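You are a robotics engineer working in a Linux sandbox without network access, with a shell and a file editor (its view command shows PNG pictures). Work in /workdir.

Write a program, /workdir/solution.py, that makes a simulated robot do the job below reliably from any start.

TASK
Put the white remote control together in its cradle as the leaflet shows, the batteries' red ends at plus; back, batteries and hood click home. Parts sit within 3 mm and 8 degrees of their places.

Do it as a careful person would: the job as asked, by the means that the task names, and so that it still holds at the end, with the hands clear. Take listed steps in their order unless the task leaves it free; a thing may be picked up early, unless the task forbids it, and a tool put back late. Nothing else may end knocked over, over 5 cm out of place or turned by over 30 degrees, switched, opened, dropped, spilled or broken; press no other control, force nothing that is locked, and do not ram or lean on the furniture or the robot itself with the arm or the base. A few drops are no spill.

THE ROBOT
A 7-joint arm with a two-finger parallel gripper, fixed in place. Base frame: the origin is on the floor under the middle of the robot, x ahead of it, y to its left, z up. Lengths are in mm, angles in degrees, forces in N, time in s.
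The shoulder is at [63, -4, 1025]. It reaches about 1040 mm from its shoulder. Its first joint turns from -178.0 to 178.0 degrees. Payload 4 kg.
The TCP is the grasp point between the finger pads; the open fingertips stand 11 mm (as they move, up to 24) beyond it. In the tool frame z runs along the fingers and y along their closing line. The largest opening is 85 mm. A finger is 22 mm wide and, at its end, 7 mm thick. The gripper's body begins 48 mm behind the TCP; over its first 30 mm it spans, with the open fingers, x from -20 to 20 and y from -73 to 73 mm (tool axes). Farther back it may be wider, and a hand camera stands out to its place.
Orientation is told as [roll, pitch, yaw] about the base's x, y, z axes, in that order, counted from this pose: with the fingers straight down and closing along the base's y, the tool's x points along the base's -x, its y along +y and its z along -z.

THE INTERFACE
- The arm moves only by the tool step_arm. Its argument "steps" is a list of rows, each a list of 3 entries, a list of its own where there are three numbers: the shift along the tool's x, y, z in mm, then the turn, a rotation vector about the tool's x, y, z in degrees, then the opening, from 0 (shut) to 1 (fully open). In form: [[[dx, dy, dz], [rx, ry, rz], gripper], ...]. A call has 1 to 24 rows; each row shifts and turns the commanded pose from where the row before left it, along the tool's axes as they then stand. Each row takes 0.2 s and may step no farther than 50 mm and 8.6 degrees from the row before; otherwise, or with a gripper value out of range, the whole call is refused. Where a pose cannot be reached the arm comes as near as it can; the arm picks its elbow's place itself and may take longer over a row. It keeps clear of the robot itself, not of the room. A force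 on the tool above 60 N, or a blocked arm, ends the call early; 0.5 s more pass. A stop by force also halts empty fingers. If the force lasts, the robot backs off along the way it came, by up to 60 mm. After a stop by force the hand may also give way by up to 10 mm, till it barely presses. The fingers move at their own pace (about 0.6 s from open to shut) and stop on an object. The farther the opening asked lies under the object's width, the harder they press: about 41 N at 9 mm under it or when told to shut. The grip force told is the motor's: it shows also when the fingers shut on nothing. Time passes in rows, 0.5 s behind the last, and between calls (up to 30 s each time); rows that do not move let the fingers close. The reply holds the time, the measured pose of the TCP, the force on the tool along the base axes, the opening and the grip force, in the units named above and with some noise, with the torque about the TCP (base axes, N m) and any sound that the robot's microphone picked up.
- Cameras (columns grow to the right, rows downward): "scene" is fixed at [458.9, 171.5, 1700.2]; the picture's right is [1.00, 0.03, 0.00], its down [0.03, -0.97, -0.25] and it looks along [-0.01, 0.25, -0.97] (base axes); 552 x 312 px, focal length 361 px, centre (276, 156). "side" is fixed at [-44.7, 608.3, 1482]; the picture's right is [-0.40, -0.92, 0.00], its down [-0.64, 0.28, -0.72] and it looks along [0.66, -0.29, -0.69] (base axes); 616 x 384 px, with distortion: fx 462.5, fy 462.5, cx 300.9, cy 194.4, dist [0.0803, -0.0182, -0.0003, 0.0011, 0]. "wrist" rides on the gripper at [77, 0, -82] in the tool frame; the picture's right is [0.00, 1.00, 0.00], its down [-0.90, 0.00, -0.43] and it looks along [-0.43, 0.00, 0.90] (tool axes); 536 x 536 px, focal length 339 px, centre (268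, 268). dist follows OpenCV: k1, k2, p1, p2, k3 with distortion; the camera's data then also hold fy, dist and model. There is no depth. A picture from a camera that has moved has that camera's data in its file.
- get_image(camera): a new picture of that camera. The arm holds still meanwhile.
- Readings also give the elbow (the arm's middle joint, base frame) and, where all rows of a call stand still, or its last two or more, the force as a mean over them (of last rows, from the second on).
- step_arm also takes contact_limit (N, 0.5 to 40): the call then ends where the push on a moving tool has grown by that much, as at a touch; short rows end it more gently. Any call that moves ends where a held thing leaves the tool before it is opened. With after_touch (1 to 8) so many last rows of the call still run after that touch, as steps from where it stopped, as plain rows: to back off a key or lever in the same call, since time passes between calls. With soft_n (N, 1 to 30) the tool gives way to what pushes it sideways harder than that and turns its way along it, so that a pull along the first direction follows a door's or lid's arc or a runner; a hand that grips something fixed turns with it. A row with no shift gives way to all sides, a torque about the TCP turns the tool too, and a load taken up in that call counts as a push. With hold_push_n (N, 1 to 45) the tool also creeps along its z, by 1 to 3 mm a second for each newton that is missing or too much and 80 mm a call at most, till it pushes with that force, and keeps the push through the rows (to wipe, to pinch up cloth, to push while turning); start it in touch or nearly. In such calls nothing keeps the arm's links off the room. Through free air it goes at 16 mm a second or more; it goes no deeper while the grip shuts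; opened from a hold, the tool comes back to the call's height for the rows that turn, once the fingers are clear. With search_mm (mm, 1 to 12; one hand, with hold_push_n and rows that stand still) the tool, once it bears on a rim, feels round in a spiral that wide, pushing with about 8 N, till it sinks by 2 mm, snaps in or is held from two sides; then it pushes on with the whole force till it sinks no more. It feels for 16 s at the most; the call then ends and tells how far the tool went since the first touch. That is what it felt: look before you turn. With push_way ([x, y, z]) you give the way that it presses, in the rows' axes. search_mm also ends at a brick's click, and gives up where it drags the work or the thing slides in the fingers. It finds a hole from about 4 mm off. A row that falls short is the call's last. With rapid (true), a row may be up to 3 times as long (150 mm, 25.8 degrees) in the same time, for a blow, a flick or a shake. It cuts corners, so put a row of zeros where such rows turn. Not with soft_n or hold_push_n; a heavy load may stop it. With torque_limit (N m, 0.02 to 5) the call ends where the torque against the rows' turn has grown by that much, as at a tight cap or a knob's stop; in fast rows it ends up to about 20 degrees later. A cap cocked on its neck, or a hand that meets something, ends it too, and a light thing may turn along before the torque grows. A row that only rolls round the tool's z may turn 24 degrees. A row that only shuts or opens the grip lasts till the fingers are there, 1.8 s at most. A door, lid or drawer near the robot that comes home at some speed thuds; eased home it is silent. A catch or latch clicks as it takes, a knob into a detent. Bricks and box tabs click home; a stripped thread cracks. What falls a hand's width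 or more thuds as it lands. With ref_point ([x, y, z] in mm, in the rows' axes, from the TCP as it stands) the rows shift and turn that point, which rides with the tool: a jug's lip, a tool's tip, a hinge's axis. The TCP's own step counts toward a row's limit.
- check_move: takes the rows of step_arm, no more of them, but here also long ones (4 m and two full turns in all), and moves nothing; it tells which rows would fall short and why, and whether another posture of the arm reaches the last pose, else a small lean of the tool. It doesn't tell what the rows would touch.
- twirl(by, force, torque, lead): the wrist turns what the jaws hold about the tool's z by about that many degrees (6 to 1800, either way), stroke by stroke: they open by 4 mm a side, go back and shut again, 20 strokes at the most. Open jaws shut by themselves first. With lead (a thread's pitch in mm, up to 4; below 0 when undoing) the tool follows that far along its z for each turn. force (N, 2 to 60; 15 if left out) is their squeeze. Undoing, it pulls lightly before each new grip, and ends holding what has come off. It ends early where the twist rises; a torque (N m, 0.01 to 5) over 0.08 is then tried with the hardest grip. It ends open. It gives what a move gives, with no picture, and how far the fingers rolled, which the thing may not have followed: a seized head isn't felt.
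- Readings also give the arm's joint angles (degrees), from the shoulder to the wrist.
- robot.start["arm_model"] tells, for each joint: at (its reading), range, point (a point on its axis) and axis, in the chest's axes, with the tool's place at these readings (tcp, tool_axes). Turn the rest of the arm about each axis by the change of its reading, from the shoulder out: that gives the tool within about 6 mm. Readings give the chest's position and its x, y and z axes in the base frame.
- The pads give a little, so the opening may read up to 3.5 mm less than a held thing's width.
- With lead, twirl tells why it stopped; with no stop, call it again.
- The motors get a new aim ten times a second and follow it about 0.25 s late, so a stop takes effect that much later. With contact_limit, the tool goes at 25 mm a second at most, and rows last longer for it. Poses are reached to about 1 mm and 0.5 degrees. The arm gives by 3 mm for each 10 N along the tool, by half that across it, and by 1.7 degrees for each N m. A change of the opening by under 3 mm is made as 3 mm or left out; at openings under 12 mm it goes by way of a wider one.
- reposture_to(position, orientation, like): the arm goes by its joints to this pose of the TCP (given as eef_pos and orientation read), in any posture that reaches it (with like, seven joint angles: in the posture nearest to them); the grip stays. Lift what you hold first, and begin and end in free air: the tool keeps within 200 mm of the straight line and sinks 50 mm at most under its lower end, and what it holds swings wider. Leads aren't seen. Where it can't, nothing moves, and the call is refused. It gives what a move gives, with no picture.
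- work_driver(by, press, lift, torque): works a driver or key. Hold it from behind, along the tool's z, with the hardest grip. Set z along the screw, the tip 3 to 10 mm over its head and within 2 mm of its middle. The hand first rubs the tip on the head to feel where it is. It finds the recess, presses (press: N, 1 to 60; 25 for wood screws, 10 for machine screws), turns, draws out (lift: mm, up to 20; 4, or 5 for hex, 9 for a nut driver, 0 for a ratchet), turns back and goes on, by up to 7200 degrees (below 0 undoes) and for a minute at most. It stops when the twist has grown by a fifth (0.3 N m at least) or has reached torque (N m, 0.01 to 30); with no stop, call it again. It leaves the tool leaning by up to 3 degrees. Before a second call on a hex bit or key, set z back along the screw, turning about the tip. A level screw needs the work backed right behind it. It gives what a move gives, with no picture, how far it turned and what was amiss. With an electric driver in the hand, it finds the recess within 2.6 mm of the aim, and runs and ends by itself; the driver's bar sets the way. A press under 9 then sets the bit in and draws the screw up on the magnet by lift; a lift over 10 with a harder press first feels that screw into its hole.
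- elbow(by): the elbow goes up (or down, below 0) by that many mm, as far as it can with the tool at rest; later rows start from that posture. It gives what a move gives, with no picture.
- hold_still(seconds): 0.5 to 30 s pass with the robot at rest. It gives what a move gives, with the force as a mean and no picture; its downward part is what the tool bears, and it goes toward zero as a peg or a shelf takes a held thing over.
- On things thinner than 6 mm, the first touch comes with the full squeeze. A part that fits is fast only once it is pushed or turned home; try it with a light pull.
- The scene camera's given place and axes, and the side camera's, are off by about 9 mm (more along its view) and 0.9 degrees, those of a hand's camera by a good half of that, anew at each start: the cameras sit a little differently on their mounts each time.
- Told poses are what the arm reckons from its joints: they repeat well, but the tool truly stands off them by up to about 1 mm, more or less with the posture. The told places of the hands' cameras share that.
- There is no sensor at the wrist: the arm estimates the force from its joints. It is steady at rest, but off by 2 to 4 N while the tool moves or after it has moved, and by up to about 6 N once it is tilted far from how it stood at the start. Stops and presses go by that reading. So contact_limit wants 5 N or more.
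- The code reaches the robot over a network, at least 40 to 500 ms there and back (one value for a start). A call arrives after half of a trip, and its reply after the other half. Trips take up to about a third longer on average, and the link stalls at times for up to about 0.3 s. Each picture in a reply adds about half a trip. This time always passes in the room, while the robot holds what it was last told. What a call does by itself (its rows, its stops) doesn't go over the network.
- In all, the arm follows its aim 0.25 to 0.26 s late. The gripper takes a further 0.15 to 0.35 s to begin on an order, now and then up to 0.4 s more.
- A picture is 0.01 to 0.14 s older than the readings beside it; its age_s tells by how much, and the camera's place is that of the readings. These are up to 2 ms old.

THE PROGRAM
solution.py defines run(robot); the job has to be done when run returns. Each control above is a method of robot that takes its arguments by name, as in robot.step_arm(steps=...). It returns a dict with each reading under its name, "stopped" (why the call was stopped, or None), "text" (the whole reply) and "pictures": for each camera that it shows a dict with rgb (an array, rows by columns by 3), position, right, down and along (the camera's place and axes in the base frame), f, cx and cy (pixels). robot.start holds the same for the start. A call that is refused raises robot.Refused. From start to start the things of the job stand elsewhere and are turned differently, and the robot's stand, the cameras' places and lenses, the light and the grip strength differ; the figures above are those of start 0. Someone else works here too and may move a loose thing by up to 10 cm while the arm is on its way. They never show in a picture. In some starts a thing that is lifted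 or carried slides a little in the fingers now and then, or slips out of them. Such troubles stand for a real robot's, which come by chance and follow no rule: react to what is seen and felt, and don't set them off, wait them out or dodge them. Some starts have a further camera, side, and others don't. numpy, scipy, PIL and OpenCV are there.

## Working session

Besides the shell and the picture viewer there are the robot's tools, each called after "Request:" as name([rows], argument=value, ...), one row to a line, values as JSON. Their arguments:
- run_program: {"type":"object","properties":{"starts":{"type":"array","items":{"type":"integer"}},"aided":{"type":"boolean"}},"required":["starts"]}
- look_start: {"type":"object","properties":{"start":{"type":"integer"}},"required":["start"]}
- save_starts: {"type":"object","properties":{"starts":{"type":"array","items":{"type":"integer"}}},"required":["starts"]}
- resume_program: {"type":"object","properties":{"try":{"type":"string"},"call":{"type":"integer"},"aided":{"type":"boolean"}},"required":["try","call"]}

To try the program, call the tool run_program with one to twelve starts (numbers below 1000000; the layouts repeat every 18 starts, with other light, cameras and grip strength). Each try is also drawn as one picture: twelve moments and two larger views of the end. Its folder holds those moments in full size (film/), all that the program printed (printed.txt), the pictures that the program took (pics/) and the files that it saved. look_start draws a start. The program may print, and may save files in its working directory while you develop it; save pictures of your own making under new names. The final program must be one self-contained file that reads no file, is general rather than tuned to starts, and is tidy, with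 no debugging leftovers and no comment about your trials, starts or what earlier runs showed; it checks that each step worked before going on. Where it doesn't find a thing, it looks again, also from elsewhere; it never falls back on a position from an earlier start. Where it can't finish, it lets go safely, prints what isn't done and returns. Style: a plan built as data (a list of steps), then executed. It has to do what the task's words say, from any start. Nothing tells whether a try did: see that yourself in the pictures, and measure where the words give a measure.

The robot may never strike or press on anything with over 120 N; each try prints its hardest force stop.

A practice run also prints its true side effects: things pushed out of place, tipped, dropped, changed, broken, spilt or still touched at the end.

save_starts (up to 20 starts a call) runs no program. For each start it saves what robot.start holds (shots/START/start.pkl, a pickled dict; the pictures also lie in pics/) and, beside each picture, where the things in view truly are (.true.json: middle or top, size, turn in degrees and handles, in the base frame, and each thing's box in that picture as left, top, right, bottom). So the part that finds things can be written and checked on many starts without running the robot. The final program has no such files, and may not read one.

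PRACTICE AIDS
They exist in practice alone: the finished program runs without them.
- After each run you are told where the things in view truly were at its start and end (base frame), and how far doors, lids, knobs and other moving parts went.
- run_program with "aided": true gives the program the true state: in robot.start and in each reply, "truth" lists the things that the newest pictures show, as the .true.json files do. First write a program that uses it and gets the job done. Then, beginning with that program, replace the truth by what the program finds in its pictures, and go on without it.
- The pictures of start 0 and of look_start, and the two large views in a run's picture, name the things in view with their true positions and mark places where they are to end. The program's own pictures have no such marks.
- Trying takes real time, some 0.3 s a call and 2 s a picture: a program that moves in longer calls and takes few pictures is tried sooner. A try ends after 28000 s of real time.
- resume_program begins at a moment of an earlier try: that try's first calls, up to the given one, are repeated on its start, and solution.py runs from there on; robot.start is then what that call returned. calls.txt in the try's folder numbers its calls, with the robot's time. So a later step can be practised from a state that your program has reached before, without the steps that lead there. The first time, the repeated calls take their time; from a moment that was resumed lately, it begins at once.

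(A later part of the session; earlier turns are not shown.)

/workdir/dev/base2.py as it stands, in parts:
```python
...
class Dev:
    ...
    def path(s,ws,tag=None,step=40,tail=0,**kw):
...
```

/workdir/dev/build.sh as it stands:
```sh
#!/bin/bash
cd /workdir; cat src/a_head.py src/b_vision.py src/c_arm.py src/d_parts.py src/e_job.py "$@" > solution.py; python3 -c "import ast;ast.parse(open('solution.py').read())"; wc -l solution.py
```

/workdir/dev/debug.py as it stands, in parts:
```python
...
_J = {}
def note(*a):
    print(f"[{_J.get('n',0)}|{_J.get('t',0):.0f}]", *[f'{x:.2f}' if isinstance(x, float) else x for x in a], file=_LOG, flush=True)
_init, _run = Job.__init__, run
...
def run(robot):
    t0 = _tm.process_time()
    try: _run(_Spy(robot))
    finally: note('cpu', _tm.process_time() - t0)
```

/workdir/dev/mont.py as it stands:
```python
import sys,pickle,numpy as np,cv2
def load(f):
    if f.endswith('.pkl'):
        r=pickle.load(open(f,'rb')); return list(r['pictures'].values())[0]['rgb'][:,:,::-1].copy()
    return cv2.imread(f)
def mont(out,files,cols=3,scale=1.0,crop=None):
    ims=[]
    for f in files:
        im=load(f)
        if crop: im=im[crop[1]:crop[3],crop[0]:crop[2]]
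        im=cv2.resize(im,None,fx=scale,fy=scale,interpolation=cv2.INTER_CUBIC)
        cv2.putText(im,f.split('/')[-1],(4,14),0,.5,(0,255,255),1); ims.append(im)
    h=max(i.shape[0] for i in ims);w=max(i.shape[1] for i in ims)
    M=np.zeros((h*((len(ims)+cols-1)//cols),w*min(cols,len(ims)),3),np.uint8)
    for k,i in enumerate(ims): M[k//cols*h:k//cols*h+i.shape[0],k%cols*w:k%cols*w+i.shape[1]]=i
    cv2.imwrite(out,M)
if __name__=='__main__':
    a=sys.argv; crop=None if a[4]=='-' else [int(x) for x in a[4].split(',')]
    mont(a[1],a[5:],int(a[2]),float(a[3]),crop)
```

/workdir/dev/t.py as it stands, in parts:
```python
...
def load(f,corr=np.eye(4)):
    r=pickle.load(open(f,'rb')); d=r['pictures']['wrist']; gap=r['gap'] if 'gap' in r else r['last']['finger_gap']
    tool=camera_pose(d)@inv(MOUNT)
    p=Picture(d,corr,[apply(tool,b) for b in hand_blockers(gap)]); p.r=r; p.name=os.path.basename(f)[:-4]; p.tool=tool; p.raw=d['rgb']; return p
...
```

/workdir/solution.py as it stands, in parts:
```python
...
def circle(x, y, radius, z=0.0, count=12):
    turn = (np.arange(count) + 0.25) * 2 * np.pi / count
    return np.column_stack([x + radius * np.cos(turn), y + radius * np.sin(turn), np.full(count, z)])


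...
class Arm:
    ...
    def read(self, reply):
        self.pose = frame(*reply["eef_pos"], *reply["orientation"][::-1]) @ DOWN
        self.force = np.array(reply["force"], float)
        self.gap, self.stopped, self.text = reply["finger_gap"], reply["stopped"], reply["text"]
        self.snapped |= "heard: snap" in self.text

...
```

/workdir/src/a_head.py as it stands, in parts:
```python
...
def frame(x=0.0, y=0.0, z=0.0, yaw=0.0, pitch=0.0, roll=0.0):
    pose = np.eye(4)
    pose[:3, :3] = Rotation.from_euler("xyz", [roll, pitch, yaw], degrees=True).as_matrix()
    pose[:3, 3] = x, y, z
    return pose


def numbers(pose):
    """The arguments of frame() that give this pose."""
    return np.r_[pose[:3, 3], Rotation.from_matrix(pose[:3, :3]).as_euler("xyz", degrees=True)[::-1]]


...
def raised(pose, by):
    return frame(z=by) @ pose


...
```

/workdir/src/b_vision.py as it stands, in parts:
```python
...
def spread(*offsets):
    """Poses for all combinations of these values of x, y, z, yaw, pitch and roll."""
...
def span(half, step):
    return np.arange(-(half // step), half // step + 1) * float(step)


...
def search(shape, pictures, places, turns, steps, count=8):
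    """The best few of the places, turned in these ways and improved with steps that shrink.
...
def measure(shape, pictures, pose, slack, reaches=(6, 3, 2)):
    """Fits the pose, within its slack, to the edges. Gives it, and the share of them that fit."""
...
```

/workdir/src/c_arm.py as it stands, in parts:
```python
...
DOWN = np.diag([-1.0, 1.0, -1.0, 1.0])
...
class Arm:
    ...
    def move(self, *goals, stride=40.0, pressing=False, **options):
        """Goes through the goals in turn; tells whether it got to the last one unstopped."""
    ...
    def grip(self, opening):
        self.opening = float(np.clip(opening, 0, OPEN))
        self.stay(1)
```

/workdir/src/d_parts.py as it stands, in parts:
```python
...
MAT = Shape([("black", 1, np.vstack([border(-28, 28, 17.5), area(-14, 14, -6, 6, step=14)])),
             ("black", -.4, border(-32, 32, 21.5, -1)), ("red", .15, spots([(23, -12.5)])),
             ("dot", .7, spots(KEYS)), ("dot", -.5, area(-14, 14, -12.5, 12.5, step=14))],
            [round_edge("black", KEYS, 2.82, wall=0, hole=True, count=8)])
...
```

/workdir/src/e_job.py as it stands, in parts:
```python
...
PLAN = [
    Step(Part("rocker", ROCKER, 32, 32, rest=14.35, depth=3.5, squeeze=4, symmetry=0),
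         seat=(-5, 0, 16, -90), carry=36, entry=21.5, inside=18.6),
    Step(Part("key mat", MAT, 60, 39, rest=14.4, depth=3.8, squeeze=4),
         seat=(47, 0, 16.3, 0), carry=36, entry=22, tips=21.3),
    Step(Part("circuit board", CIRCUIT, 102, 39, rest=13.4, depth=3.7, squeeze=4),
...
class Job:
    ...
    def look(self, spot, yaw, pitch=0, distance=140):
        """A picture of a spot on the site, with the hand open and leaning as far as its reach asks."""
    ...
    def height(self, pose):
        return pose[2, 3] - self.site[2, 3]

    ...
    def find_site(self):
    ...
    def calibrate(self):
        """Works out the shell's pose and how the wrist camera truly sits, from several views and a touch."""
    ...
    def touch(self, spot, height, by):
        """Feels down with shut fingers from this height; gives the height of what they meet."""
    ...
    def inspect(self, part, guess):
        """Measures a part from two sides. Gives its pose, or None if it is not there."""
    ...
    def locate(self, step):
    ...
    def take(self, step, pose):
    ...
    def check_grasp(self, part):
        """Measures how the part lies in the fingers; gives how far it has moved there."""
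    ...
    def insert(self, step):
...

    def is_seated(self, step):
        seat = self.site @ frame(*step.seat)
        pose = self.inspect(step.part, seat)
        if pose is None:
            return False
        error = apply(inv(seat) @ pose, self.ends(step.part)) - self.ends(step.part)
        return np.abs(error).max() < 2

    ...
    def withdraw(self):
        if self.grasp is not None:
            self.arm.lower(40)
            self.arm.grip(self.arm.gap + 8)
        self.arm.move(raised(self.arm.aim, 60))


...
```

Request:
run_program(starts=[4,1,5], aided=true)

```text
start 4: the program ran to its end; ended at 443 s after 391 calls; force stops 0; side effects: none; picture: runs/014_start4/film.png
truly, at the start (base frame, mm): round blue rocker middle [191.0, 460.0, 785.0], turned -45.0 degrees; black key mat middle [251.0, 400.0, 785.0], turned -45.0 degrees; green circuit board middle [286.0, 520.0, 789.0], turned -45.0 degrees; red window middle [516.0, 290.0, 788.0], turned -45.0 degrees; back shell middle [431.0, 226.0, 787.0], turned -45.0 degrees; yellow battery middle [544.0, 226.0, 785.0], turned -45.0 degrees; yellow battery middle [580.0, 262.0, 785.0], turned -45.0 degrees; white battery hood middle [318.0, 332.0, 784.0], turned -45.0 degrees; front shell middle [414.0, 385.0, 791.0], turned -45.0 degrees; thick cradle board middle [382.0, 354.0, 766.0], turned -45.0 degrees
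truly, at the end (base frame, mm): round blue rocker middle [409.0, 389.0, 787.0], turned -45.0 degrees; black key mat middle [446.0, 352.0, 787.0], turned -45.0 degrees; green circuit board middle [430.0, 367.0, 794.0], turned -46.0 degrees; red window middle [472.0, 327.0, 794.0], turned -45.0 degrees; back shell middle [413.0, 386.0, 798.0], turned -45.0 degrees; yellow battery middle [368.0, 421.0, 798.0], turned -45.0 degrees; yellow battery middle [378.0, 431.0, 798.0], turned -46.0 degrees; white battery hood middle [371.0, 428.0, 801.0], turned -45.0 degrees; front shell middle [413.0, 386.0, 791.0], turned -45.0 degrees; thick cradle board middle [382.0, 354.0, 766.0], turned -45.0 degrees; remote leaflet middle [584.0, 543.0, 873.0], turned -46.0 degrees
truly, parts that move: wipe pack lid turns from 0 (shut) to 150 (open) degrees: -0 at the start, -0 to -0 on the way, -0 at the end
The remote control is put together.

start 1: the program ran to its end; ended at 133 s after 104 calls; force stops 0; side effects: none; picture: runs/014_start1/film.png
truly, at the start (base frame, mm): round blue rocker middle [226.0, 495.0, 785.0], turned -45.0 degrees; black key mat middle [286.0, 435.0, 785.0], turned -45.0 degrees; green circuit board middle [322.0, 555.0, 789.0], turned -45.0 degrees; red window middle [551.0, 325.0, 788.0], turned -45.0 degrees; back shell middle [467.0, 262.0, 787.0], turned -45.0 degrees; yellow battery middle [580.0, 262.0, 785.0], turned -45.0 degrees; yellow battery middle [615.0, 297.0, 785.0], turned -45.0 degrees; white battery hood middle [353.0, 368.0, 784.0], turned -45.0 degrees; front shell middle [449.0, 421.0, 791.0], turned -45.0 degrees; thick cradle board middle [417.0, 389.0, 766.0], turned -45.0 degrees
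truly, at the end (base frame, mm): round blue rocker middle [446.0, 424.0, 787.0], turned -46.0 degrees; black key mat middle [483.0, 389.0, 791.0], turned -45.0 degrees; green circuit board middle [322.0, 555.0, 789.0], turned -45.0 degrees; red window middle [551.0, 325.0, 788.0], turned -45.0 degrees; back shell middle [467.0, 262.0, 787.0], turned -45.0 degrees; yellow battery middle [580.0, 262.0, 785.0], turned -45.0 degrees; yellow battery middle [615.0, 297.0, 785.0], turned -45.0 degrees; white battery hood middle [353.0, 368.0, 784.0], turned -45.0 degrees; front shell middle [449.0, 421.0, 791.0], turned -45.0 degrees; thick cradle board middle [417.0, 389.0, 766.0], turned -45.0 degrees; remote leaflet middle [587.0, 566.0, 873.0], turned -44.0 degrees; blue bottle cap middle [726.0, 711.0, 898.0], turned -135.0 degrees; frosted bottle middle [726.0, 711.0, 821.0], turned -135.0 degrees
truly, parts that move: wipe pack lid turns from 0 (shut) to 150 (open) degrees: -0 at the start, -0 to -0 on the way, -0 at the end
Stopped: it does not sit in its place. Not done: key mat, circuit board, window, back, battery, battery, hood

start 5: the program ran to its end; ended at 153 s after 112 calls; force stops 0; side effects: none; picture: runs/014_start5/film.png
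truly, at the start (base frame, mm): round blue rocker middle [191.0, 601.0, 785.0], turned -45.0 degrees; black key mat middle [251.0, 541.0, 785.0], turned -45.0 degrees; green circuit board middle [286.0, 661.0, 789.0], turned -45.0 degrees; red window middle [516.0, 431.0, 788.0], turned -45.0 degrees; back shell middle [431.0, 368.0, 787.0], turned -45.0 degrees; yellow battery middle [544.0, 368.0, 785.0], turned -45.0 degrees; yellow battery middle [580.0, 403.0, 785.0], turned -45.0 degrees; white battery hood middle [318.0, 474.0, 784.0], turned -45.0 degrees; front shell middle [414.0, 527.0, 791.0], turned -45.0 degrees; thick cradle board middle [382.0, 495.0, 766.0], turned -45.0 degrees
truly, at the end (base frame, mm): round blue rocker middle [410.0, 531.0, 787.0], turned -45.0 degrees; black key mat middle [445.0, 492.0, 792.0], turned -45.0 degrees; green circuit board middle [286.0, 661.0, 789.0], turned -45.0 degrees; red window middle [516.0, 431.0, 788.0], turned -45.0 degrees; back shell middle [431.0, 368.0, 787.0], turned -45.0 degrees; yellow battery middle [544.0, 368.0, 785.0], turned -45.0 degrees; yellow battery middle [580.0, 403.0, 785.0], turned -45.0 degrees; white battery hood middle [318.0, 474.0, 784.0], turned -45.0 degrees; front shell middle [414.0, 527.0, 791.0], turned -45.0 degrees; thick cradle board middle [382.0, 495.0, 766.0], turned -45.0 degrees; remote leaflet middle [581.0, 657.0, 873.0], turned -42.0 degrees; blue bottle cap middle [690.0, 817.0, 898.0], turned -135.0 degrees; frosted bottle middle [690.0, 817.0, 821.0], turned -135.0 degrees
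truly, parts that move: wipe pack lid turns from 0 (shut) to 150 (open) degrees: -0 at the start, -0 to -0 on the way, -0 at the end
Stopped: it does not sit in its place. Not done: key mat, circuit board, window, back, battery, battery, hood
```

```bash
cd /workdir && cat runs/014_start4/log.txt | cut -c1-170; cat runs/014_start1/log.txt runs/014_start5/log.txt | grep -v ' T ' | cut -c1-170; grep 'T black' runs/014_start[15]/log.txt
```

```text
[25|28] cal 7 [413.66 386.17 774.3  -44.94] [ 0.72  1.63 11.33  0.39 -0.03  0.  ] 1.00 0.24
[31|37] cal 7 [413.67 386.16 774.72 -44.94] [ 0.72  1.8  10.95  0.39 -0.03  0.  ] 1.00 0.25
[31|37] == rocker
[31|37] cand 0.87@[-217. -107.    4.  -90.] 0.85@[-210. -105.   13.  -90.] 0.83@[-203. -103.   23.  -90.]
[35|41]       T round blue rocker [-209.8 -105.    10.3] yaw -0.10 tilt 0 [ 7.3 13.3]
[35|41]       T black key mat [-124.9 -105.1   10.3] yaw -0.10 tilt 0 [ 7.3 13.3]
[35|41]       T green circuit board [-184.9    4.6   14.3] yaw -0.10 tilt 0 [11.3 17.3]
[35|41]       T red window [140.4   4.2  13.3] yaw -0.10 tilt 0 [ 7.3 19.3]
[35|41]       T back shell [ 125.4 -101.1   12.3] yaw -0.10 tilt 0 [ 5.3 19.3]
[35|41]       T yellow battery [205.4 -21.3  10.3] yaw -0.10 tilt 0 [ 5.3 15.3]
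[35|41]       T yellow battery [205.4  29.6  10.3] yaw -0.10 tilt 0 [ 5.3 15.3]
[35|41]       T white battery hood [ -29.5 -105.9    9.3] yaw -0.10 tilt 0 [ 5.3 13.3]
[35|41]       T thick cradle board [  0.3 -45.1  -8.7] yaw -0.10 tilt 0 [-34.7  18.3]
[35|41]       T front shell [ 1.1 -0.6 16.3] yaw -0.10 tilt 0 [11.3 21.3]
[40|46] seen [-210.05 -105.16   14.31  -90.      0.14   -0.1 ] q0.50 q1.00 s1.00
[49|56]       T round blue rocker [-209.1 -105.7   31.3] yaw -0.10 tilt 0 [28.3 35.3]
[49|56] held [-0.16 -0.01 -0.22 -0.   -0.85  0.01] q1.00 q1.00 q1.00
[52|60]       T round blue rocker [-3.9 -1.3 32.3] yaw -0.10 tilt 1 [28.3 35.3]
[52|60] held [ 0.16  0.02 -0.25 -0.   -0.57  0.06] q0.95 q0.92 q0.95
[58|66]       T round blue rocker [-3.9  0.1 18.3] yaw -0.10 tilt 1 [15.3 22.3]
[58|66] held [ 0.08  0.01 -0.25 -0.   -1.06  0.01] q0.77 q0.05 q0.42
[66|72] held [ 0.12  0.01 -0.21  0.   -0.33  0.01] q0.82 q0.07 q0.37
[66|72] over [ 0.1  -0.14  5.38  0.05 -0.47 -0.12]
[67|75] down True [-0.68 -0.07  1.18  0.05 -0.47 -0.12]
[73|82]       T round blue rocker [-4.6 -0.6 12.3] yaw -0.10 tilt 0 [ 9.3 15.3]
[76|86] seen [ -4.97  -0.25  16.4  -90.     1.13  -0.32] q1.00 q1.00 s1.00
[76|86] == key mat
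[76|86] cand 0.89@[-126. -106.   10.    0.] 0.53@[-127. -106.    8. -180.] 0.38@[-140. -106.   10. -178.]
[85|96] seen [-125.19 -105.14   14.2     0.02   -0.22    0.16] q1.00 q1.00 s1.00
[94|106]       T black key mat [-124.2 -105.8   31.3] yaw -0.10 tilt 1 [28.3 35.3]
[94|106] held [-0.21  0.09  0.34 -0.12  0.13  0.22] q1.00 q0.25 q0.06
[97|110]       T black key mat [47.  -1.3 32.3] yaw -0.10 tilt 1 [29.3 36.3]
[97|110] held [-0.07  0.    0.11  0.02  0.09  0.14] q1.00 q1.00 q0.22
[107|118]       T black key mat [47.7 -0.6 21.3] yaw -0.10 tilt 0 [18.3 25.3]
[107|118] held [ 0.03 -0.    0.01  0.03  0.01  0.08] q1.00 q0.14 q0.31
[107|118] over [-0.05  0.27  9.16  0.07 -0.09  0.14]
[112|125]       T black key mat [47.7 -0.6 12.3] yaw -0.10 tilt 0 [ 9.3 15.3]
[115|129] seen [47.02  0.21 16.36  0.21 -0.02  0.05] q1.00 q1.00 s0.72
[115|129] == circuit board
[115|129] cand 0.79@[-187.    6.    8.    0.] 0.49@[-214.    6.   11. -180.] 0.35@[-213.    5.   16.   -0.]
[124|140] seen [-185.15    4.86   13.67    0.03    0.14   -0.02] q0.99 q0.99 s0.99
[132|149]       T green circuit board [-183.5    4.6   36.3] yaw -0.10 tilt 0 [33.3 40.3]
[132|149] held [-0.59  0.1  -0.18  0.06 -0.09 -0.03] q0.94 q0.94 q0.44
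[135|152]       T green circuit board [26.5 -0.6 37.3] yaw -0.10 tilt 0 [34.3 40.3]
[135|152] held [ 0.04  0.02 -0.1  -0.02 -0.05 -0.04] q0.95 q0.45 q0.47
[150|166]       T green circuit board [26.5 -0.6 26.3] yaw -0.10 tilt 0 [22.3 29.3]
[150|166] held [ 0.09 -0.04 -0.09  0.02  0.07 -0.03] q0.97 q0.47 q0.96
[150|166] over [ 0.11 -0.36  7.09  0.1   0.07  0.  ]
[155|173]       T green circuit board [26.5 -0.6 19.3] yaw -0.10 tilt 0 [15.3 22.3]
[158|177] seen [26.17 -0.5  17.81 -0.02  0.11 -0.18] q0.94 q0.94 s0.96
[158|177] == window
[158|177] cand 0.97@[137.   4.  22. -92.] 0.71@[ 138.    4.   22. -109.] 0.53@[ 215.   24.   20. -129.]
[164|183] seen [140.23   4.84  19.49 -89.59   0.55  -0.64] q0.97 q0.98 s1.00
[173|194]       T red window [141.1   4.9  37.3] yaw -0.10 tilt 1 [31.3 43.3]
[176|196]       T red window [83.1 -0.7 37.3] yaw -0.10 tilt 1 [31.3 43.3]
[181|200]       T red window [83.1 -0.7 27.3] yaw -0.10 tilt 1 [21.3 33.3]
[181|200] over [-0.24 -0.21  8.18  0.04  0.15 -0.  ]
[182|203] down True [ 0.54 -0.14  0.08  0.04  0.15 -0.  ]
[187|210]       T green circuit board [24.4 -1.3 19.3] yaw -0.10 tilt 0 [15.3 22.3]
[187|210]       T red window [82.4 -1.4 19.3] yaw -0.10 tilt 0 [13.3 25.3]
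[190|213] seen [ 82.38  -0.75  25.72 -90.24   0.86  -1.34] q0.93 q0.94 s0.98
[190|213] == back
[190|213] cand 0.84@[ 125. -100.   22.    0.] 0.61@[   0.    1.   20. -179.] 0.45@[126. -99.  22. 179.]
[196|220] seen [125.25 -99.89  20.22   0.02   0.02   0.23] q1.00 q1.00 s0.81
[204|230]       T back shell [ 126.1 -100.4   39.3] yaw -0.10 tilt 0 [32.3 47.3]
[204|230] held [ 0.27  0.13 -0.48  0.02  0.01 -0.09] q0.99 q0.99 q0.73
[207|233]       T back shell [ 0.4 -1.3 39.3] yaw -0.10 tilt 0 [32.3 47.3]
[207|233] held [ 0.01 -0.   -0.01 -0.02  0.01 -0.09] q0.98 q0.98 q0.68
[213|238]       T back shell [-0.4 -0.6 31.3] yaw -0.10 tilt 0 [23.3 38.3]
[213|238] held [-0.    0.    0.02 -0.01 -0.   -0.04] q0.99 q0.99 q0.75
[213|238] over [-0.09 -0.15  6.96  0.03  0.04 -0.02]
[214|241] down True [-0.44  0.35  1.16  0.03  0.04 -0.02]
[221|247]    ! heard: snap [-1.8, -1.2, 20.7]
[223|248] snap True [-0.09  0.14  0.06  0.03  0.04 -0.02]
[228|254]       T back shell [-0.4 -0.6 23.3] yaw -0.10 tilt 0 [16.3 31.3]
[231|258] seen [-0.4   0.19 31.29  0.06  0.18  0.04] q1.00 q1.00 s0.80
[231|258] == battery
[231|258] cand 0.87@[207. -20.  11.  -1.] 0.87@[204.  29.  16.  -0.] 0.46@[205. -21.  14.  19.]
[240|270] seen [205.12 -20.19  10.57   0.08  -0.34  -0.  ] q0.98 q0.98 s1.00
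[249|280]       T yellow battery [204.7 -20.6  44.3] yaw -0.10 tilt 1 [39.3 50.3]
[249|280] held [-0.4   0.1   0.18  0.15 -0.47 -0.  ] q0.76 q0.76 q0.17
[252|284]       T yellow battery [-56.2  -8.3  44.3] yaw -0.10 tilt 1 [38.3 49.3]
[252|284] held [-0.12  0.01  0.25  0.06 -0.2  -0.  ] q0.76 q0.31 q0.12
[258|289]       T yellow battery [-56.2  -8.3  30.3] yaw -0.10 tilt 1 [25.3 35.3]
[258|289] held [ 0.02 -0.03  0.05  0.19  0.16  0.  ] q0.76 q0.33 q0.17
[258|289] over [ 0.04 -0.52  6.85  0.25  0.05 -0.1 ]
[266|300] seen [-57.63  -7.39  29.46   0.26  -1.13  -0.  ] q0.93 q0.93 s1.00
[270|306] touch 32.28
[274|309]    ! heard: snap [1.1, -0.4, 5.9]
[276|310] snap True 28.58
[280|315]       T yellow battery [-56.9  -7.6  23.3] yaw 0.90 tilt 1 [18.3 28.3]
[283|319] seen [-58.02  -7.    24.71   0.26  -0.57   0.  ] q0.84 q0.84 s1.00
[283|319] == battery
[283|319] cand 0.87@[207. -20.  11.  -1.] 0.87@[204.  29.  16.  -0.] 0.46@[205. -21.  14.  19.]
[292|330] seen [208.13 -21.08   4.34   0.27   1.42   0.  ] q0.25 s0.01
[296|335] cand 0.86@[207.  30.  10.  -0.] 0.45@[204.  30.  18. -19.] 0.43@[202.  27.  19.  19.]
[305|345] seen [204.99  29.85  10.93  -0.01  -0.57  -0.  ] q1.00 q1.00 s1.00
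[314|356]       T yellow battery [205.4  29.6  44.3] yaw -0.10 tilt 0 [39.3 49.3]
[314|356] held [-0.6   0.11  0.18  0.23  0.23 -0.  ] q0.81 q0.84 q0.11
[317|360]       T yellow battery [-56.2   5.8  44.3] yaw -0.10 tilt 1 [39.3 49.3]
[317|360] held [-0.07  0.04  0.2   0.11 -0.02  0.  ] q0.81 q0.30 q0.13
[324|366]       T yellow battery [-56.2   7.3  33.3] yaw -0.10 tilt 1 [27.3 38.3]
[324|366] held [-0.09 -0.    0.08  0.09 -0.01 -0.  ] q0.78 q0.62 q0.14
[324|366] over [-0.16  0.13  9.89 -0.03  0.13 -0.1 ]
[329|373]       T yellow battery [-56.9   6.5  29.3] yaw -1.10 tilt 9 [22.3 35.3]
[332|377] seen [-57.69   6.91  29.54  -1.22  -1.83   0.  ] q0.98 q0.98 s0.91
[336|383] touch 32.18
[340|386]    ! heard: snap [-0.1, -0.7, 7.8]
[342|387] snap True 28.38
[346|392]       T yellow battery [-57.6   5.8  23.3] yaw -1.10 tilt 1 [18.3 28.3]
[349|396] seen [-57.71   6.64  24.13  -0.7   -0.65   0.  ] q0.85 q0.85 s1.00
[349|396] == hood
[349|396] cand 0.82@[ -30. -105.   11.    0.] 0.42@[ -30. -109.   20.  -90.] 0.36@[ -30. -104.   21.   19.]
[358|407] seen [ -30.09 -105.07   14.4     0.04    0.04    0.3 ] q1.00 q1.00 s0.98
[366|416]       T white battery hood [ -30.2 -105.2   43.3] yaw -0.10 tilt 0 [38.3 47.3]
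[366|416] held [ 0.12  0.18 -0.28  0.21  0.18  0.04] q1.00 q0.63 q0.75
[369|419]       T white battery hood [-60.5   0.2  43.3] yaw -0.10 tilt 0 [38.3 47.3]
[369|419] held [ 0.03  0.01 -0.03 -0.03  0.05  0.02] q0.87 q0.67 q0.62
[373|422]       T white battery hood [-59.8  -0.5  33.3] yaw -0.10 tilt 0 [29.3 38.3]
[373|422] held [-0.21 -0.05  0.23 -0.12  0.04 -0.03] q0.94 q0.68 q0.65
[373|422] over [-0.1   0.23  6.91 -0.2   0.02 -0.07]
[374|425] down True [-0.17  0.31  1.51 -0.2   0.02 -0.07]
[380|430]    ! heard: snap [-0.6, -2.9, 18.4]
[382|432] snap True [-0.13 -0.02  0.01 -0.2   0.12  0.03]
[387|438]       T white battery hood [-59.8  -0.5  26.3] yaw -0.10 tilt 0 [22.3 31.3]
[390|442] seen [-60.94   0.14  31.92  -0.31   0.66  -0.03] q1.00 q1.00 s0.48
[391|443] cpu 9.07
[25|32] cal 7 [448.51 421.44 774.5  -44.84] [ 0.44  7.22 -0.45 -0.24  0.25 -0.06] 1.00 0.20
[32|42] cal 7 [448.51 421.43 774.58 -44.84] [ 0.44  7.25 -0.53 -0.24  0.25 -0.06] 1.00 0.20
[32|42] == rocker
[32|42] cand 0.86@[-210. -105.   14.  -90.] 0.86@[-216. -107.    4.  -90.] 0.82@[-204. -104.   22.  -90.]
[40|51] seen [-210.06 -104.71   14.3   -90.      0.48   -0.2 ] q1.00 q1.00 s1.00
[48|60] held [-0.23  0.06 -0.17  0.   -0.9  -0.03] q1.00 q1.00 q1.00
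[51|65] held [ 0.13 -0.04 -0.25  0.   -0.26  0.03] q0.84 q0.74 q0.87
[62|76] held [ 0.14  0.02 -0.19  0.   -0.64 -0.01] q0.84 q0.05 q0.11
[62|76] over [-0.01  0.32  5.4   0.14 -0.52 -0.02]
[63|79] down True [-0.01  0.32  1.3   0.14 -0.52 -0.02]
[72|91] seen [ -4.55  -0.1   16.17 -90.     0.71  -0.8 ] q1.00 q1.00 s1.00
[72|91] == key mat
[72|91] cand 0.84@[-126. -105.   12.    0.] 0.52@[-127. -106.    8.  179.] 0.37@[-139. -106.   11. -177.]
[81|103] seen [-125.13 -104.72   14.42   -0.04    0.13   -0.13] q1.00 q1.00 s1.00
[89|113] held [ 0.08  0.07  0.25 -0.16 -0.32  0.36] q1.00 q0.15 q0.49
[92|117] held [-0.01  0.02  0.03  0.03 -0.02  0.31] q1.00 q0.15 q0.52
[95|119] held [ 0.    0.01 -0.01  0.06  0.01  0.26] q1.00 q0.11 q0.03
[95|119] over [-0.24 -0.15  9.19 -0.13  0.3   0.23]
[103|131] seen [46.62  1.78 20.4   0.03  0.02 -0.03] q1.00 q1.00 s0.74
[104|132] cpu 2.96
[25|34] cal 7 [413.65 526.87 774.53 -45.01] [-1.72 -5.85 -2.26 -0.08 -0.4   0.13] 1.00 0.13
[32|46] cal 7 [413.66 526.86 774.76 -45.01] [-1.72 -5.75 -2.46 -0.08 -0.4   0.13] 1.00 0.13
[32|46] == rocker
[32|46] cand 0.87@[-209. -105.   16.  -90.] 0.85@[-216. -107.    4.  -90.] 0.84@[-205. -104.   22.  -90.]
[38|53] seen [-209.96 -105.03   14.62  -90.      0.25   -0.48] q1.00 q1.00 s1.00
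[54|73] held [-0.2  -0.02 -0.13  0.   -0.86  0.02] q1.00 q1.00 q1.00
[57|78] held [ 0.03 -0.02 -0.06 -0.   -0.26  0.06] q0.84 q0.84 q0.84
[61|82] held [ 0.07  0.01 -0.16  0.   -1.04  0.01] q0.76 q0.11 q0.24
[61|82] over [ 0.24 -0.01  5.37  0.02 -1.1  -0.01]
[62|85] down True [-0.54 -0.33  1.27  0.01 -1.1   0.09]
[71|98] seen [ -5.18   0.33  16.22 -90.     1.17  -0.56] q1.00 q1.00 s1.00
[71|98] == key mat
[71|98] cand 0.82@[-126. -106.   10.   -1.] 0.51@[-127. -106.    7. -180.] 0.37@[-141. -106.    7. -180.]
[80|109] seen [-125.09 -105.17   14.33    0.01    0.16    0.25] q1.00 q1.00 s1.00
[89|121] held [ 0.43 -0.02  0.3   0.3  -0.24 -0.47] q0.98 q0.10 q0.98
[92|126] held [-0.01 -0.01  0.02  0.01 -0.05 -0.41] q1.00 q0.18 q1.00
[103|138] held [-0.14  0.01  0.13 -0.07  0.12 -0.32] q1.00 q0.22 q0.10
[103|138] over [ 0.1  -0.34  9.47 -0.16  0.09 -0.39]
[111|151] seen [46.99 -1.79 21.29 -0.24 -0.08 -5.46] q1.00 q1.00 s0.80
[112|153] cpu 2.99
runs/014_start1/log.txt:[36|45]       T black key mat [-124.8 -105.    10.4] yaw -0.20 tilt 0 [ 7.4 13.4]
runs/014_start1/log.txt:[89|113]       T black key mat [-124.1 -104.3   32.4] yaw -0.20 tilt 1 [28.4 36.4]
runs/014_start1/log.txt:[92|117]       T black key mat [48.  -0.8 31.4] yaw -0.20 tilt 1 [28.4 35.4]
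runs/014_start1/log.txt:[95|119]       T black key mat [47.3 -0.1 21.4] yaw -0.20 tilt 1 [18.4 25.4]
runs/014_start1/log.txt:[100|127]       T black key mat [47.3  1.3 16.4] yaw -0.20 tilt 0 [13.4 19.4]
runs/014_start5/log.txt:[35|49]       T black key mat [-125.  -105.    10.2] yaw 0.00 tilt 0 [ 7.2 13.2]
runs/014_start5/log.txt:[89|121]       T black key mat [-125.7 -105.8   33.2] yaw 0.00 tilt 2 [29.2 36.2]
runs/014_start5/log.txt:[92|126]       T black key mat [45.4 -1.1 33.2] yaw 0.00 tilt 1 [29.2 37.2]
runs/014_start5/log.txt:[103|138]       T black key mat [47.5 -0.4 22.2] yaw 0.00 tilt 1 [18.2 26.2]
runs/014_start5/log.txt:[108|147]       T black key mat [46.8 -2.5 17.2] yaw 0.00 tilt 6 [12.2 23.2]
```

```bash
cd /workdir && sed -n 92,100p runs/014_start1/calls.txt | cut -c1-400; sed -n 100,108p runs/014_start5/calls.txt | cut -c1-400; python3 dev/mont.py /tmp/m1.png 3 1.6 110,130,430,470 runs/014_start1/p095.pkl runs/014_start1/p100.pkl runs/014_start1/p103.pkl runs/014_start5/p103.pkl runs/014_start5/p108.pkl runs/014_start5/p111.pkl
```

```text
92 117.1 s get_image
93 118.3 s step_arm
94 119.4 s step_arm
95 119.6 s get_image
96 121.0 s step_arm
97 122.5 s step_arm
98 125.5 s step_arm
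99 126.6 s step_arm
100 126.8 s get_image
100 136.1 s step_arm
101 137.2 s step_arm
102 138.4 s step_arm
103 138.6 s get_image
104 140.6 s step_arm
105 142.7 s step_arm
106 145.7 s step_arm
107 146.8 s step_arm
108 147.1 s get_image
```

View /tmp/m1.png

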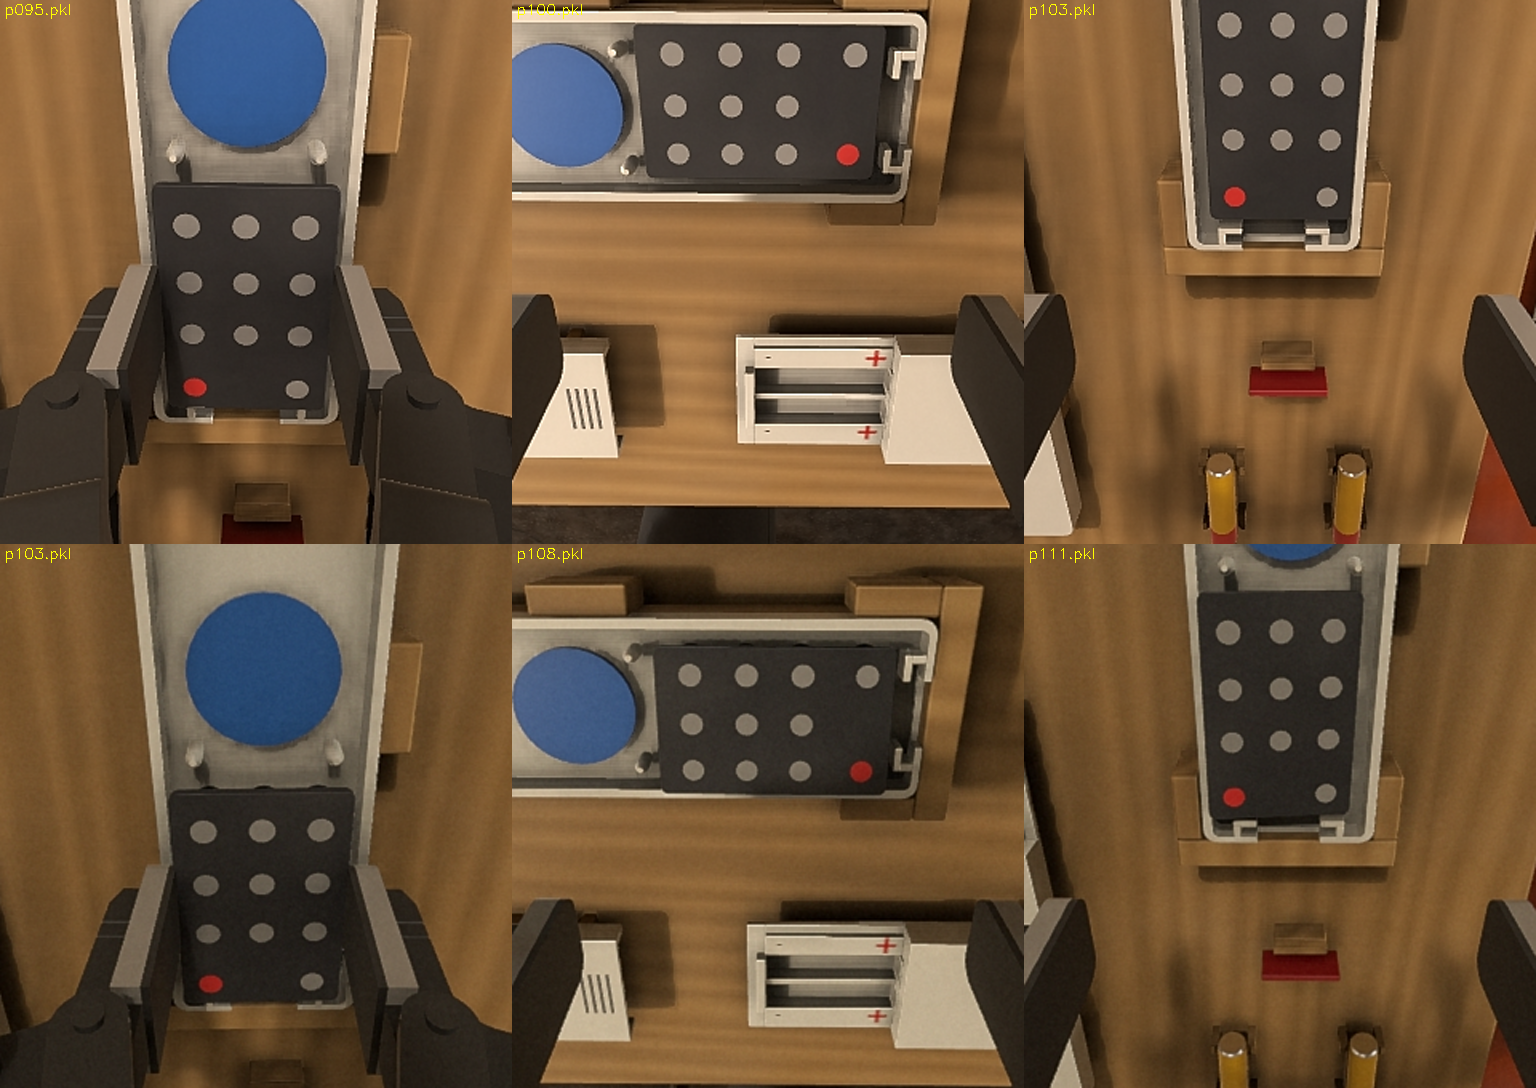

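```bash
cd /workdir && cat > dev/x1.py <<'E'
def _run(robot):
    import copy
    job=Job(robot); arm=job.arm; job.find_site(); job.calibrate()
    base=PLAN[1]; pose=job.locate(base)
    for rep in range(3):
      for nm,depth,sq,opens in (('A',3.8,4,[45]),('B',3.8,4,[38,41]),('C',3.8,4,[39.6]),('D',3.8,4,[85]),('E',3.8,1.5,[45]),('F',5.2,4,[45]),('G',5.2,9,[45])):
        step=copy.copy(base); step.part=copy.copy(base.part); step.part.depth=depth; step.part.squeeze=sq
        step.part.rest=job.height(pose); step.seat=(-150,-55,6.4,0); step.tips=7.5; step.entry=8; step.carry=26
        job.take(step,pose); job.insert(step); job.check_grasp(step.part)
        before=arm.pose@job.grasp; t0=arm.pose.copy(); roll=numbers(DOWN@job.grasp)
        for o in opens: arm.grip(o)
        jump=numbers(inv(t0@DOWN)@arm.pose@DOWN); job.grasp=None
        arm.move(raised(arm.aim,30),stride=12)
        p=job.look((-150,-55,6.4),0); pose=search(MAT,[p],job.site@frame(-150,-55,6.4)@spread(span(6,2),span(6,2)),spread(0,0,0,span(8,4)),(1,1,0,2),1)[0][1]
        pose,q=measure(MAT,[p],pose,(3,3,.5,3,.3,.3))
        note('RES',nm,'grasp',roll[[2,4,5]],'jump',jump[:4],'shift',numbers(inv(before)@pose)[:4],q)
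    job.withdraw()
E
dev/build.sh dev/debug.py dev/x1.py
```

```text
921 solution.py
```

Request:
run_program(starts=[1,5])

```text
start 1: the program crashed; ended at 565 s after 534 calls; force stops 0; side effects: none; picture: runs/015_start1/film.png
truly, at the start (base frame, mm): round blue rocker middle [226.0, 495.0, 785.0], turned -45.0 degrees; black key mat middle [286.0, 435.0, 785.0], turned -45.0 degrees; green circuit board middle [322.0, 555.0, 789.0], turned -45.0 degrees; red window middle [551.0, 325.0, 788.0], turned -45.0 degrees; back shell middle [467.0, 262.0, 787.0], turned -45.0 degrees; yellow battery middle [580.0, 262.0, 785.0], turned -45.0 degrees; yellow battery middle [615.0, 297.0, 785.0], turned -45.0 degrees; white battery hood middle [353.0, 368.0, 784.0], turned -45.0 degrees; front shell middle [449.0, 421.0, 791.0], turned -45.0 degrees; thick cradle board middle [417.0, 389.0, 766.0], turned -45.0 degrees
truly, at the end (base frame, mm): round blue rocker middle [226.0, 495.0, 785.0], turned -45.0 degrees; black key mat middle [304.0, 488.0, 777.0], turned -44.0 degrees; green circuit board middle [322.0, 555.0, 789.0], turned -45.0 degrees; red window middle [551.0, 325.0, 788.0], turned -45.0 degrees; back shell middle [467.0, 262.0, 787.0], turned -45.0 degrees; yellow battery middle [580.0, 262.0, 785.0], turned -45.0 degrees; yellow battery middle [615.0, 297.0, 785.0], turned -45.0 degrees; white battery hood middle [353.0, 368.0, 784.0], turned -45.0 degrees; front shell middle [449.0, 421.0, 791.0], turned -45.0 degrees; thick cradle board middle [417.0, 389.0, 766.0], turned -45.0 degrees; remote leaflet middle [587.0, 566.0, 873.0], turned -44.0 degrees; wipe pack lid middle [375.0, 891.0, 790.0], turned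 to -0.0 degrees (shut 0.0, open 150.0); wet wipe pack middle [374.0, 891.0, 766.0], turned 157.0 degrees
truly, parts that move: wipe pack lid turns from 0 (shut) to 150 (open) degrees: -0 at the start, -0 to -0 on the way, -0 at the end
Traceback (most recent call last):
  File "solution.py", line 903, in run
    try: _run(_Spy(robot))
         ~~~~^^^^^^^^^^^^^
  File "solution.py", line 913, in _run
    job.take(step,pose); job.insert(step); job.check_grasp(step.part)
                         ~~~~~~~~~~^^^^^^
  File "solution.py", line 809, in insert
    self.line_up(step, shift)
    ~~~~~~~~~~~~^^^^^^^^^^^^^
  File "solution.py", line 799, in line_up
    self.arm.land(self.tool_over(step, step.entry, shift), apply(self.grasp, self.ends(step.part) * [0.6, 0, 0]), 0.22)
    ~~~~~~~~~~~~~^^^^^^^^^^^^^^^^^^^^^^^^^^^^^^^^^^^^^^^^^^^^^^^^^^^^^^^^^^^^^^^^^^^^^^^^^^^^^^^^^^^^^^^^^^^^^^^^^^^^^^
  File "solution.py", line 445, in land
    self.move(raised(goal, 2.0) @ twist, goal, stride=10)
    ~~~~~~~~~^^^^^^^^^^^^^^^^^^^^^^^^^^^^^^^^^^^^^^^^^^^^
  File "solution.py", line 425, in move
    raise Slipped("the part slipped out of the fingers")
<run_path>.Slipped: the part slipped out of the fingers

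start 5: the program ran to its end; ended at 729 s after 634 calls; force stops 0; side effects: none; picture: runs/015_start5/film.png
truly, at the start (base frame, mm): round blue rocker middle [191.0, 601.0, 785.0], turned -45.0 degrees; black key mat middle [251.0, 541.0, 785.0], turned -45.0 degrees; green circuit board middle [286.0, 661.0, 789.0], turned -45.0 degrees; red window middle [516.0, 431.0, 788.0], turned -45.0 degrees; back shell middle [431.0, 368.0, 787.0], turned -45.0 degrees; yellow battery middle [544.0, 368.0, 785.0], turned -45.0 degrees; yellow battery middle [580.0, 403.0, 785.0], turned -45.0 degrees; white battery hood middle [318.0, 474.0, 784.0], turned -45.0 degrees; front shell middle [414.0, 527.0, 791.0], turned -45.0 degrees; thick cradle board middle [382.0, 495.0, 766.0], turned -45.0 degrees
truly, at the end (base frame, mm): round blue rocker middle [191.0, 601.0, 785.0], turned -45.0 degrees; black key mat middle [267.0, 593.0, 777.0], turned -45.0 degrees; green circuit board middle [286.0, 661.0, 789.0], turned -45.0 degrees; red window middle [516.0, 431.0, 788.0], turned -45.0 degrees; back shell middle [431.0, 368.0, 787.0], turned -45.0 degrees; yellow battery middle [544.0, 368.0, 785.0], turned -45.0 degrees; yellow battery middle [580.0, 403.0, 785.0], turned -45.0 degrees; white battery hood middle [318.0, 474.0, 784.0], turned -45.0 degrees; front shell middle [414.0, 527.0, 791.0], turned -45.0 degrees; thick cradle board middle [382.0, 495.0, 766.0], turned -45.0 degrees; remote leaflet middle [581.0, 657.0, 873.0], turned -42.0 degrees; wipe pack lid middle [339.0, 997.0, 790.0], turned to -0.0 degrees (shut 0.0, open 150.0)
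truly, parts that move: wipe pack lid turns from 0 (shut) to 150 (open) degrees: -0 at the start, -0 to -0 on the way, -0 at the end
```

```bash
cd /workdir && for s in 1 5; do grep -h RES runs/015_start$s/log.txt | sort -k3,3 -s | cut -d' ' -f3-; echo; done
```

```text
A grasp [-18.48   0.11   0.23] jump [ 0.  -0.   0.1 -0. ] shift [ 0.48 -0.35 -5.27  0.74] 1.00
A grasp [-18.33   0.09  -0.17] jump [ 0. -0.  0.  0.] shift [ 0.06 -0.18 -4.88  0.2 ] 1.00
A grasp [-18.5   -0.11   0.28] jump [-0.  0.  0.  0.] shift [-0.05 -0.13 -4.89 -0.  ] 1.00
B grasp [-18.27   0.21   0.22] jump [ 0.  -0.   0.1 -0. ] shift [ 0.08 -0.09 -5.27 -0.16] 1.00
B grasp [-18.17  -0.02  -0.06] jump [0. 0. 0. 0.] shift [-0.13  0.29 -5.48  0.03] 1.00
B grasp [-18.56   0.11   0.06] jump [-0.  0.  0.  0.] shift [ 0.33 -0.2  -4.99  0.22] 1.00
C grasp [-18.3    0.11   0.46] jump [-0.07  0.07  0.    0.  ] shift [ 0.1  -0.08 -5.17  0.03] 1.00
C grasp [-17.87   0.12   0.44] jump [ 0.71  0.42 -0.1   0.3 ] shift [-0.37 -0.23 -5.34  0.58] 1.00
C grasp [-18.62   0.03   0.36] jump [-0.  0.  0. -0.] shift [ 0.05  0.14 -4.98  0.03] 1.00
D grasp [-18.39   0.13  -0.44] jump [ 0. -0.  0. -0.] shift [ 0.2   0.22 -4.95 -0.12] 1.00
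D grasp [-18.7   -0.01   0.1 ] jump [-0.   -0.14 -0.1   0.  ] shift [-0.07 -0.28 -4.77  0.04] 1.00
D grasp [-18.41   0.31   0.16] jump [ 0.   -0.14 -0.1   0.  ] shift [ 0.    0.08 -4.91  0.04] 1.00
E grasp [-18.5    0.2    0.41] jump [ 0.  -0.   0.1 -0. ] shift [ 0.   -0.04 -5.06 -0.03] 1.00
E grasp [-18.18   0.13   0.34] jump [-0.07 -0.07  0.1  -0.  ] shift [-0.23  0.12 -5.09  0.16] 1.00
F grasp [-17.07   0.15   0.28] jump [ 0.14 -0.   -0.   -0.  ] shift [ 0.24  0.88 -6.5   0.07] 1.00
F grasp [-16.83   0.13   0.25] jump [ 0.07  0.07  0.1  -0.5 ] shift [-0.07 -1.15 -6.67 -0.48] 1.00
G grasp [-17.36   0.17  -0.54] jump [ 0.   0.   0.1 -0. ] shift [ 0.01 -2.85 -5.97 -0.11] 1.00
G grasp [-17.44   0.04   0.83] jump [0.07 0.07 0.   0.  ] shift [ 0.12  2.74 -6.39 -0.15] 1.00

A grasp [-18.29   0.16   0.61] jump [ 0. -0.  0.  0.] shift [ 0.03 -0.06 -5.18  0.11] 1.00
A grasp [-18.44  -0.4    0.35] jump [ 0.  0.  0. -0.] shift [ 0.03 -0.05 -5.39  0.24] 1.00
A grasp [-18.32   0.21  -0.33] jump [0.07 0.07 0.1  0.  ] shift [-0.23 -0.06 -5.21 -0.08] 1.00
B grasp [-18.57  -0.     0.07] jump [-0.  0.  0.  0.] shift [ 0.13 -0.16 -5.26 -0.05] 1.00
B grasp [-17.96  -0.19  -0.38] jump [-0.   0.   0.1 -0. ] shift [-0.08  0.01 -5.73  0.03] 1.00
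B grasp [-17.97  -0.11   0.16] jump [0.14 0.   0.   0.  ] shift [ 0.01 -0.23 -5.37  0.06] 1.00
C grasp [-17.88   0.04   0.47] jump [-0.07  0.07  0.    0.  ] shift [-0.36  2.07 -5.44 -0.07] 1.00
C grasp [-18.03  -0.04   0.44] jump [-0.  -0.   0.1  0. ] shift [ 0.02 -0.2  -5.31 -0.02] 1.00
C grasp [-18.17  -0.18   0.37] jump [-0.  -0.   0.1  0. ] shift [-0.23 -0.08 -5.49  0.08] 1.00
D grasp [-18.58  -0.01  -0.03] jump [ 0.07  0.21 -0.2   0.  ] shift [-0.32 -0.05 -5.08  0.16] 1.00
D grasp [-18.64  -0.32  -0.06] jump [-0.49 -0.07 -0.3  -0.  ] shift [-0.38 -0.33 -5.19  0.25] 1.00
D grasp [-18.42  -0.25  -0.36] jump [ 0.07  0.07 -0.1   0.  ] shift [ 0.14 -0.39 -5.08  0.35] 1.00
E grasp [-17.71  -0.35  -0.18] jump [-0.  0. -0. -0.] shift [ 0.14 -2.02 -5.53  0.07] 1.00
E grasp [-18.4   -0.13   0.19] jump [-0.  0.  0. -0.] shift [-0.07 -0.2  -5.12  1.15] 1.00
E grasp [-17.88   0.11  -0.19] jump [0.  0.  0.1 0. ] shift [ 0.02 -0.66 -5.51  0.53] 1.00
F grasp [-17.22  -0.02   0.22] jump [ 0.  -0.   0.1 -0. ] shift [-0.01 -0.34 -6.46  0.02] 1.00
F grasp [-16.97   0.    -0.16] jump [-0.07  0.07 -0.    0.  ] shift [-0.21 -0.41 -6.45  0.05] 1.00
F grasp [-16.92   0.08  -0.13] jump [0.  0.  0.1 0. ] shift [-0.25  0.57 -7.02 -0.05] 1.00
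G grasp [-17.24   0.03   0.2 ] jump [-0.07 -0.07 -0.   -0.  ] shift [-0.07 -0.9  -6.5   0.06] 1.00
G grasp [-16.69  -0.19  -0.16] jump [0.07 0.07 0.   0.  ] shift [-0.02  0.41 -6.68 -1.28] 1.00
G grasp [-17.17  -0.19   0.52] jump [-0.  0.  0. -0.] shift [-0.25 -1.31 -6.06 -0.13] 1.00
```

```bash
cd /workdir && python3 - <<'E'
s=open('dev/debug.py').read()
s=s.replace("    t0 = _tm.process_time()\n","    t0 = _tm.process_time()\n    if '_STATE' not in globals(): _pk.dump({k: v for k, v in robot.start.items() if k != 'truth'}, open('start.pkl', 'wb'))\n")
open('dev/debug.py','w').write(s)
E
cat > dev/resume.py <<'E'
"""python3 dev/resume.py RUN PIC snippet.py [opening] -> solution.py that restores the job as at picture PIC"""
import sys,pickle,os,subprocess,numpy as np
run,pic,snip=sys.argv[1:4]
r=pickle.load(open(f'runs/{run}/p{int(pic):03d}.pkl','rb'))
f=f'runs/{run}/start.pkl'
st=pickle.load(open(f if os.path.exists(f) else f"shots/{int(run.split('start')[1])%18}/start.pkl",'rb'))
L=lambda x: None if x is None else np.asarray(x).tolist()
state=dict(site=L(r['site']),corr=L(r['corr']),mount=L(r['mount']),grasp=L(r['grasp']),step=r['step'],
  model={k:L(v) for k,v in st['arm_model'].items()},chest=L(st['chest position']),opening=float(sys.argv[4]) if len(sys.argv)>4 else None)
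code=f'''
_STATE={state!r}
def _run(robot):
    robot.start=dict(robot.start); robot.start['arm_model']=_STATE['model']; robot.start['chest position']=_STATE['chest']
    job=Job.__new__(Job); _J['job']=job; _J['base']=1
    robot.start['pictures']={{'wrist':dict(right=[1,0,0],down=[0,1,0],along=[0,0,1],position=[0,0,0])}}
    _init(job,robot); arm=job.arm
    job.mounts=[np.array(_STATE['mount'])]*9; job.site=np.array(_STATE['site']); job.correction=np.array(_STATE['corr'])
    job.grasp=None if _STATE['grasp'] is None else np.array(_STATE['grasp']); job.done=PLAN[:_STATE['step']]; step=PLAN[min(_STATE['step'],7)]
    if _STATE['opening'] is not None: arm.opening=_STATE['opening']
'''+''.join('    '+l for l in open(snip))
open('/tmp/tail.py','w').write(code); subprocess.run(['dev/build.sh','dev/debug.py','/tmp/tail.py'])
E
python3 - <<'E'
s=open('/workdir/src/e_job.py').read()
s=s.replace('''    def is_seated(self, step):''','''    def nudge(self, step, pose):
        """Drags a part that rests on top of its seat into it, under the shut fingertips."""
        arm = self.arm
        x, y, z, yaw = numbers(inv(self.site) @ pose)[:4]
        self.touch((x, y), z + 7, 11)
        start = raised(arm.aim, -2)
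        turn = (step.seat[3] - yaw + 180) % 360 - 180
        shift = self.site[:3, :2] @ np.subtract(step.seat[:2], (x, y))
        goal = frame(*1.2 * shift) @ start @ frame(yaw=-turn)
        rounds = [frame(*offset) @ goal for offset in circle(0, 0, 1.2, count=8)]
        arm.move(start, goal, *rounds, goal, stride=0.6, pressing=True)
        note("nudged", arm.force, numbers(inv(self.site) @ arm.pose @ DOWN))
        arm.move(raised(arm.aim, 30))

    def is_seated(self, step):''')
open('/workdir/src/e_job.py','w').write(s)
E
cat > /tmp/s1.py <<'E'
seat=job.site@frame(*step.seat)
for k in range(4):
    pose=job.inspect(step.part,seat@frame(z=2))
    if job.height(pose)<17.5: break
    job.nudge(step,pose)
E
python3 dev/resume.py 014_start1 103 /tmp/s1.py
```

```text
934 solution.py
```

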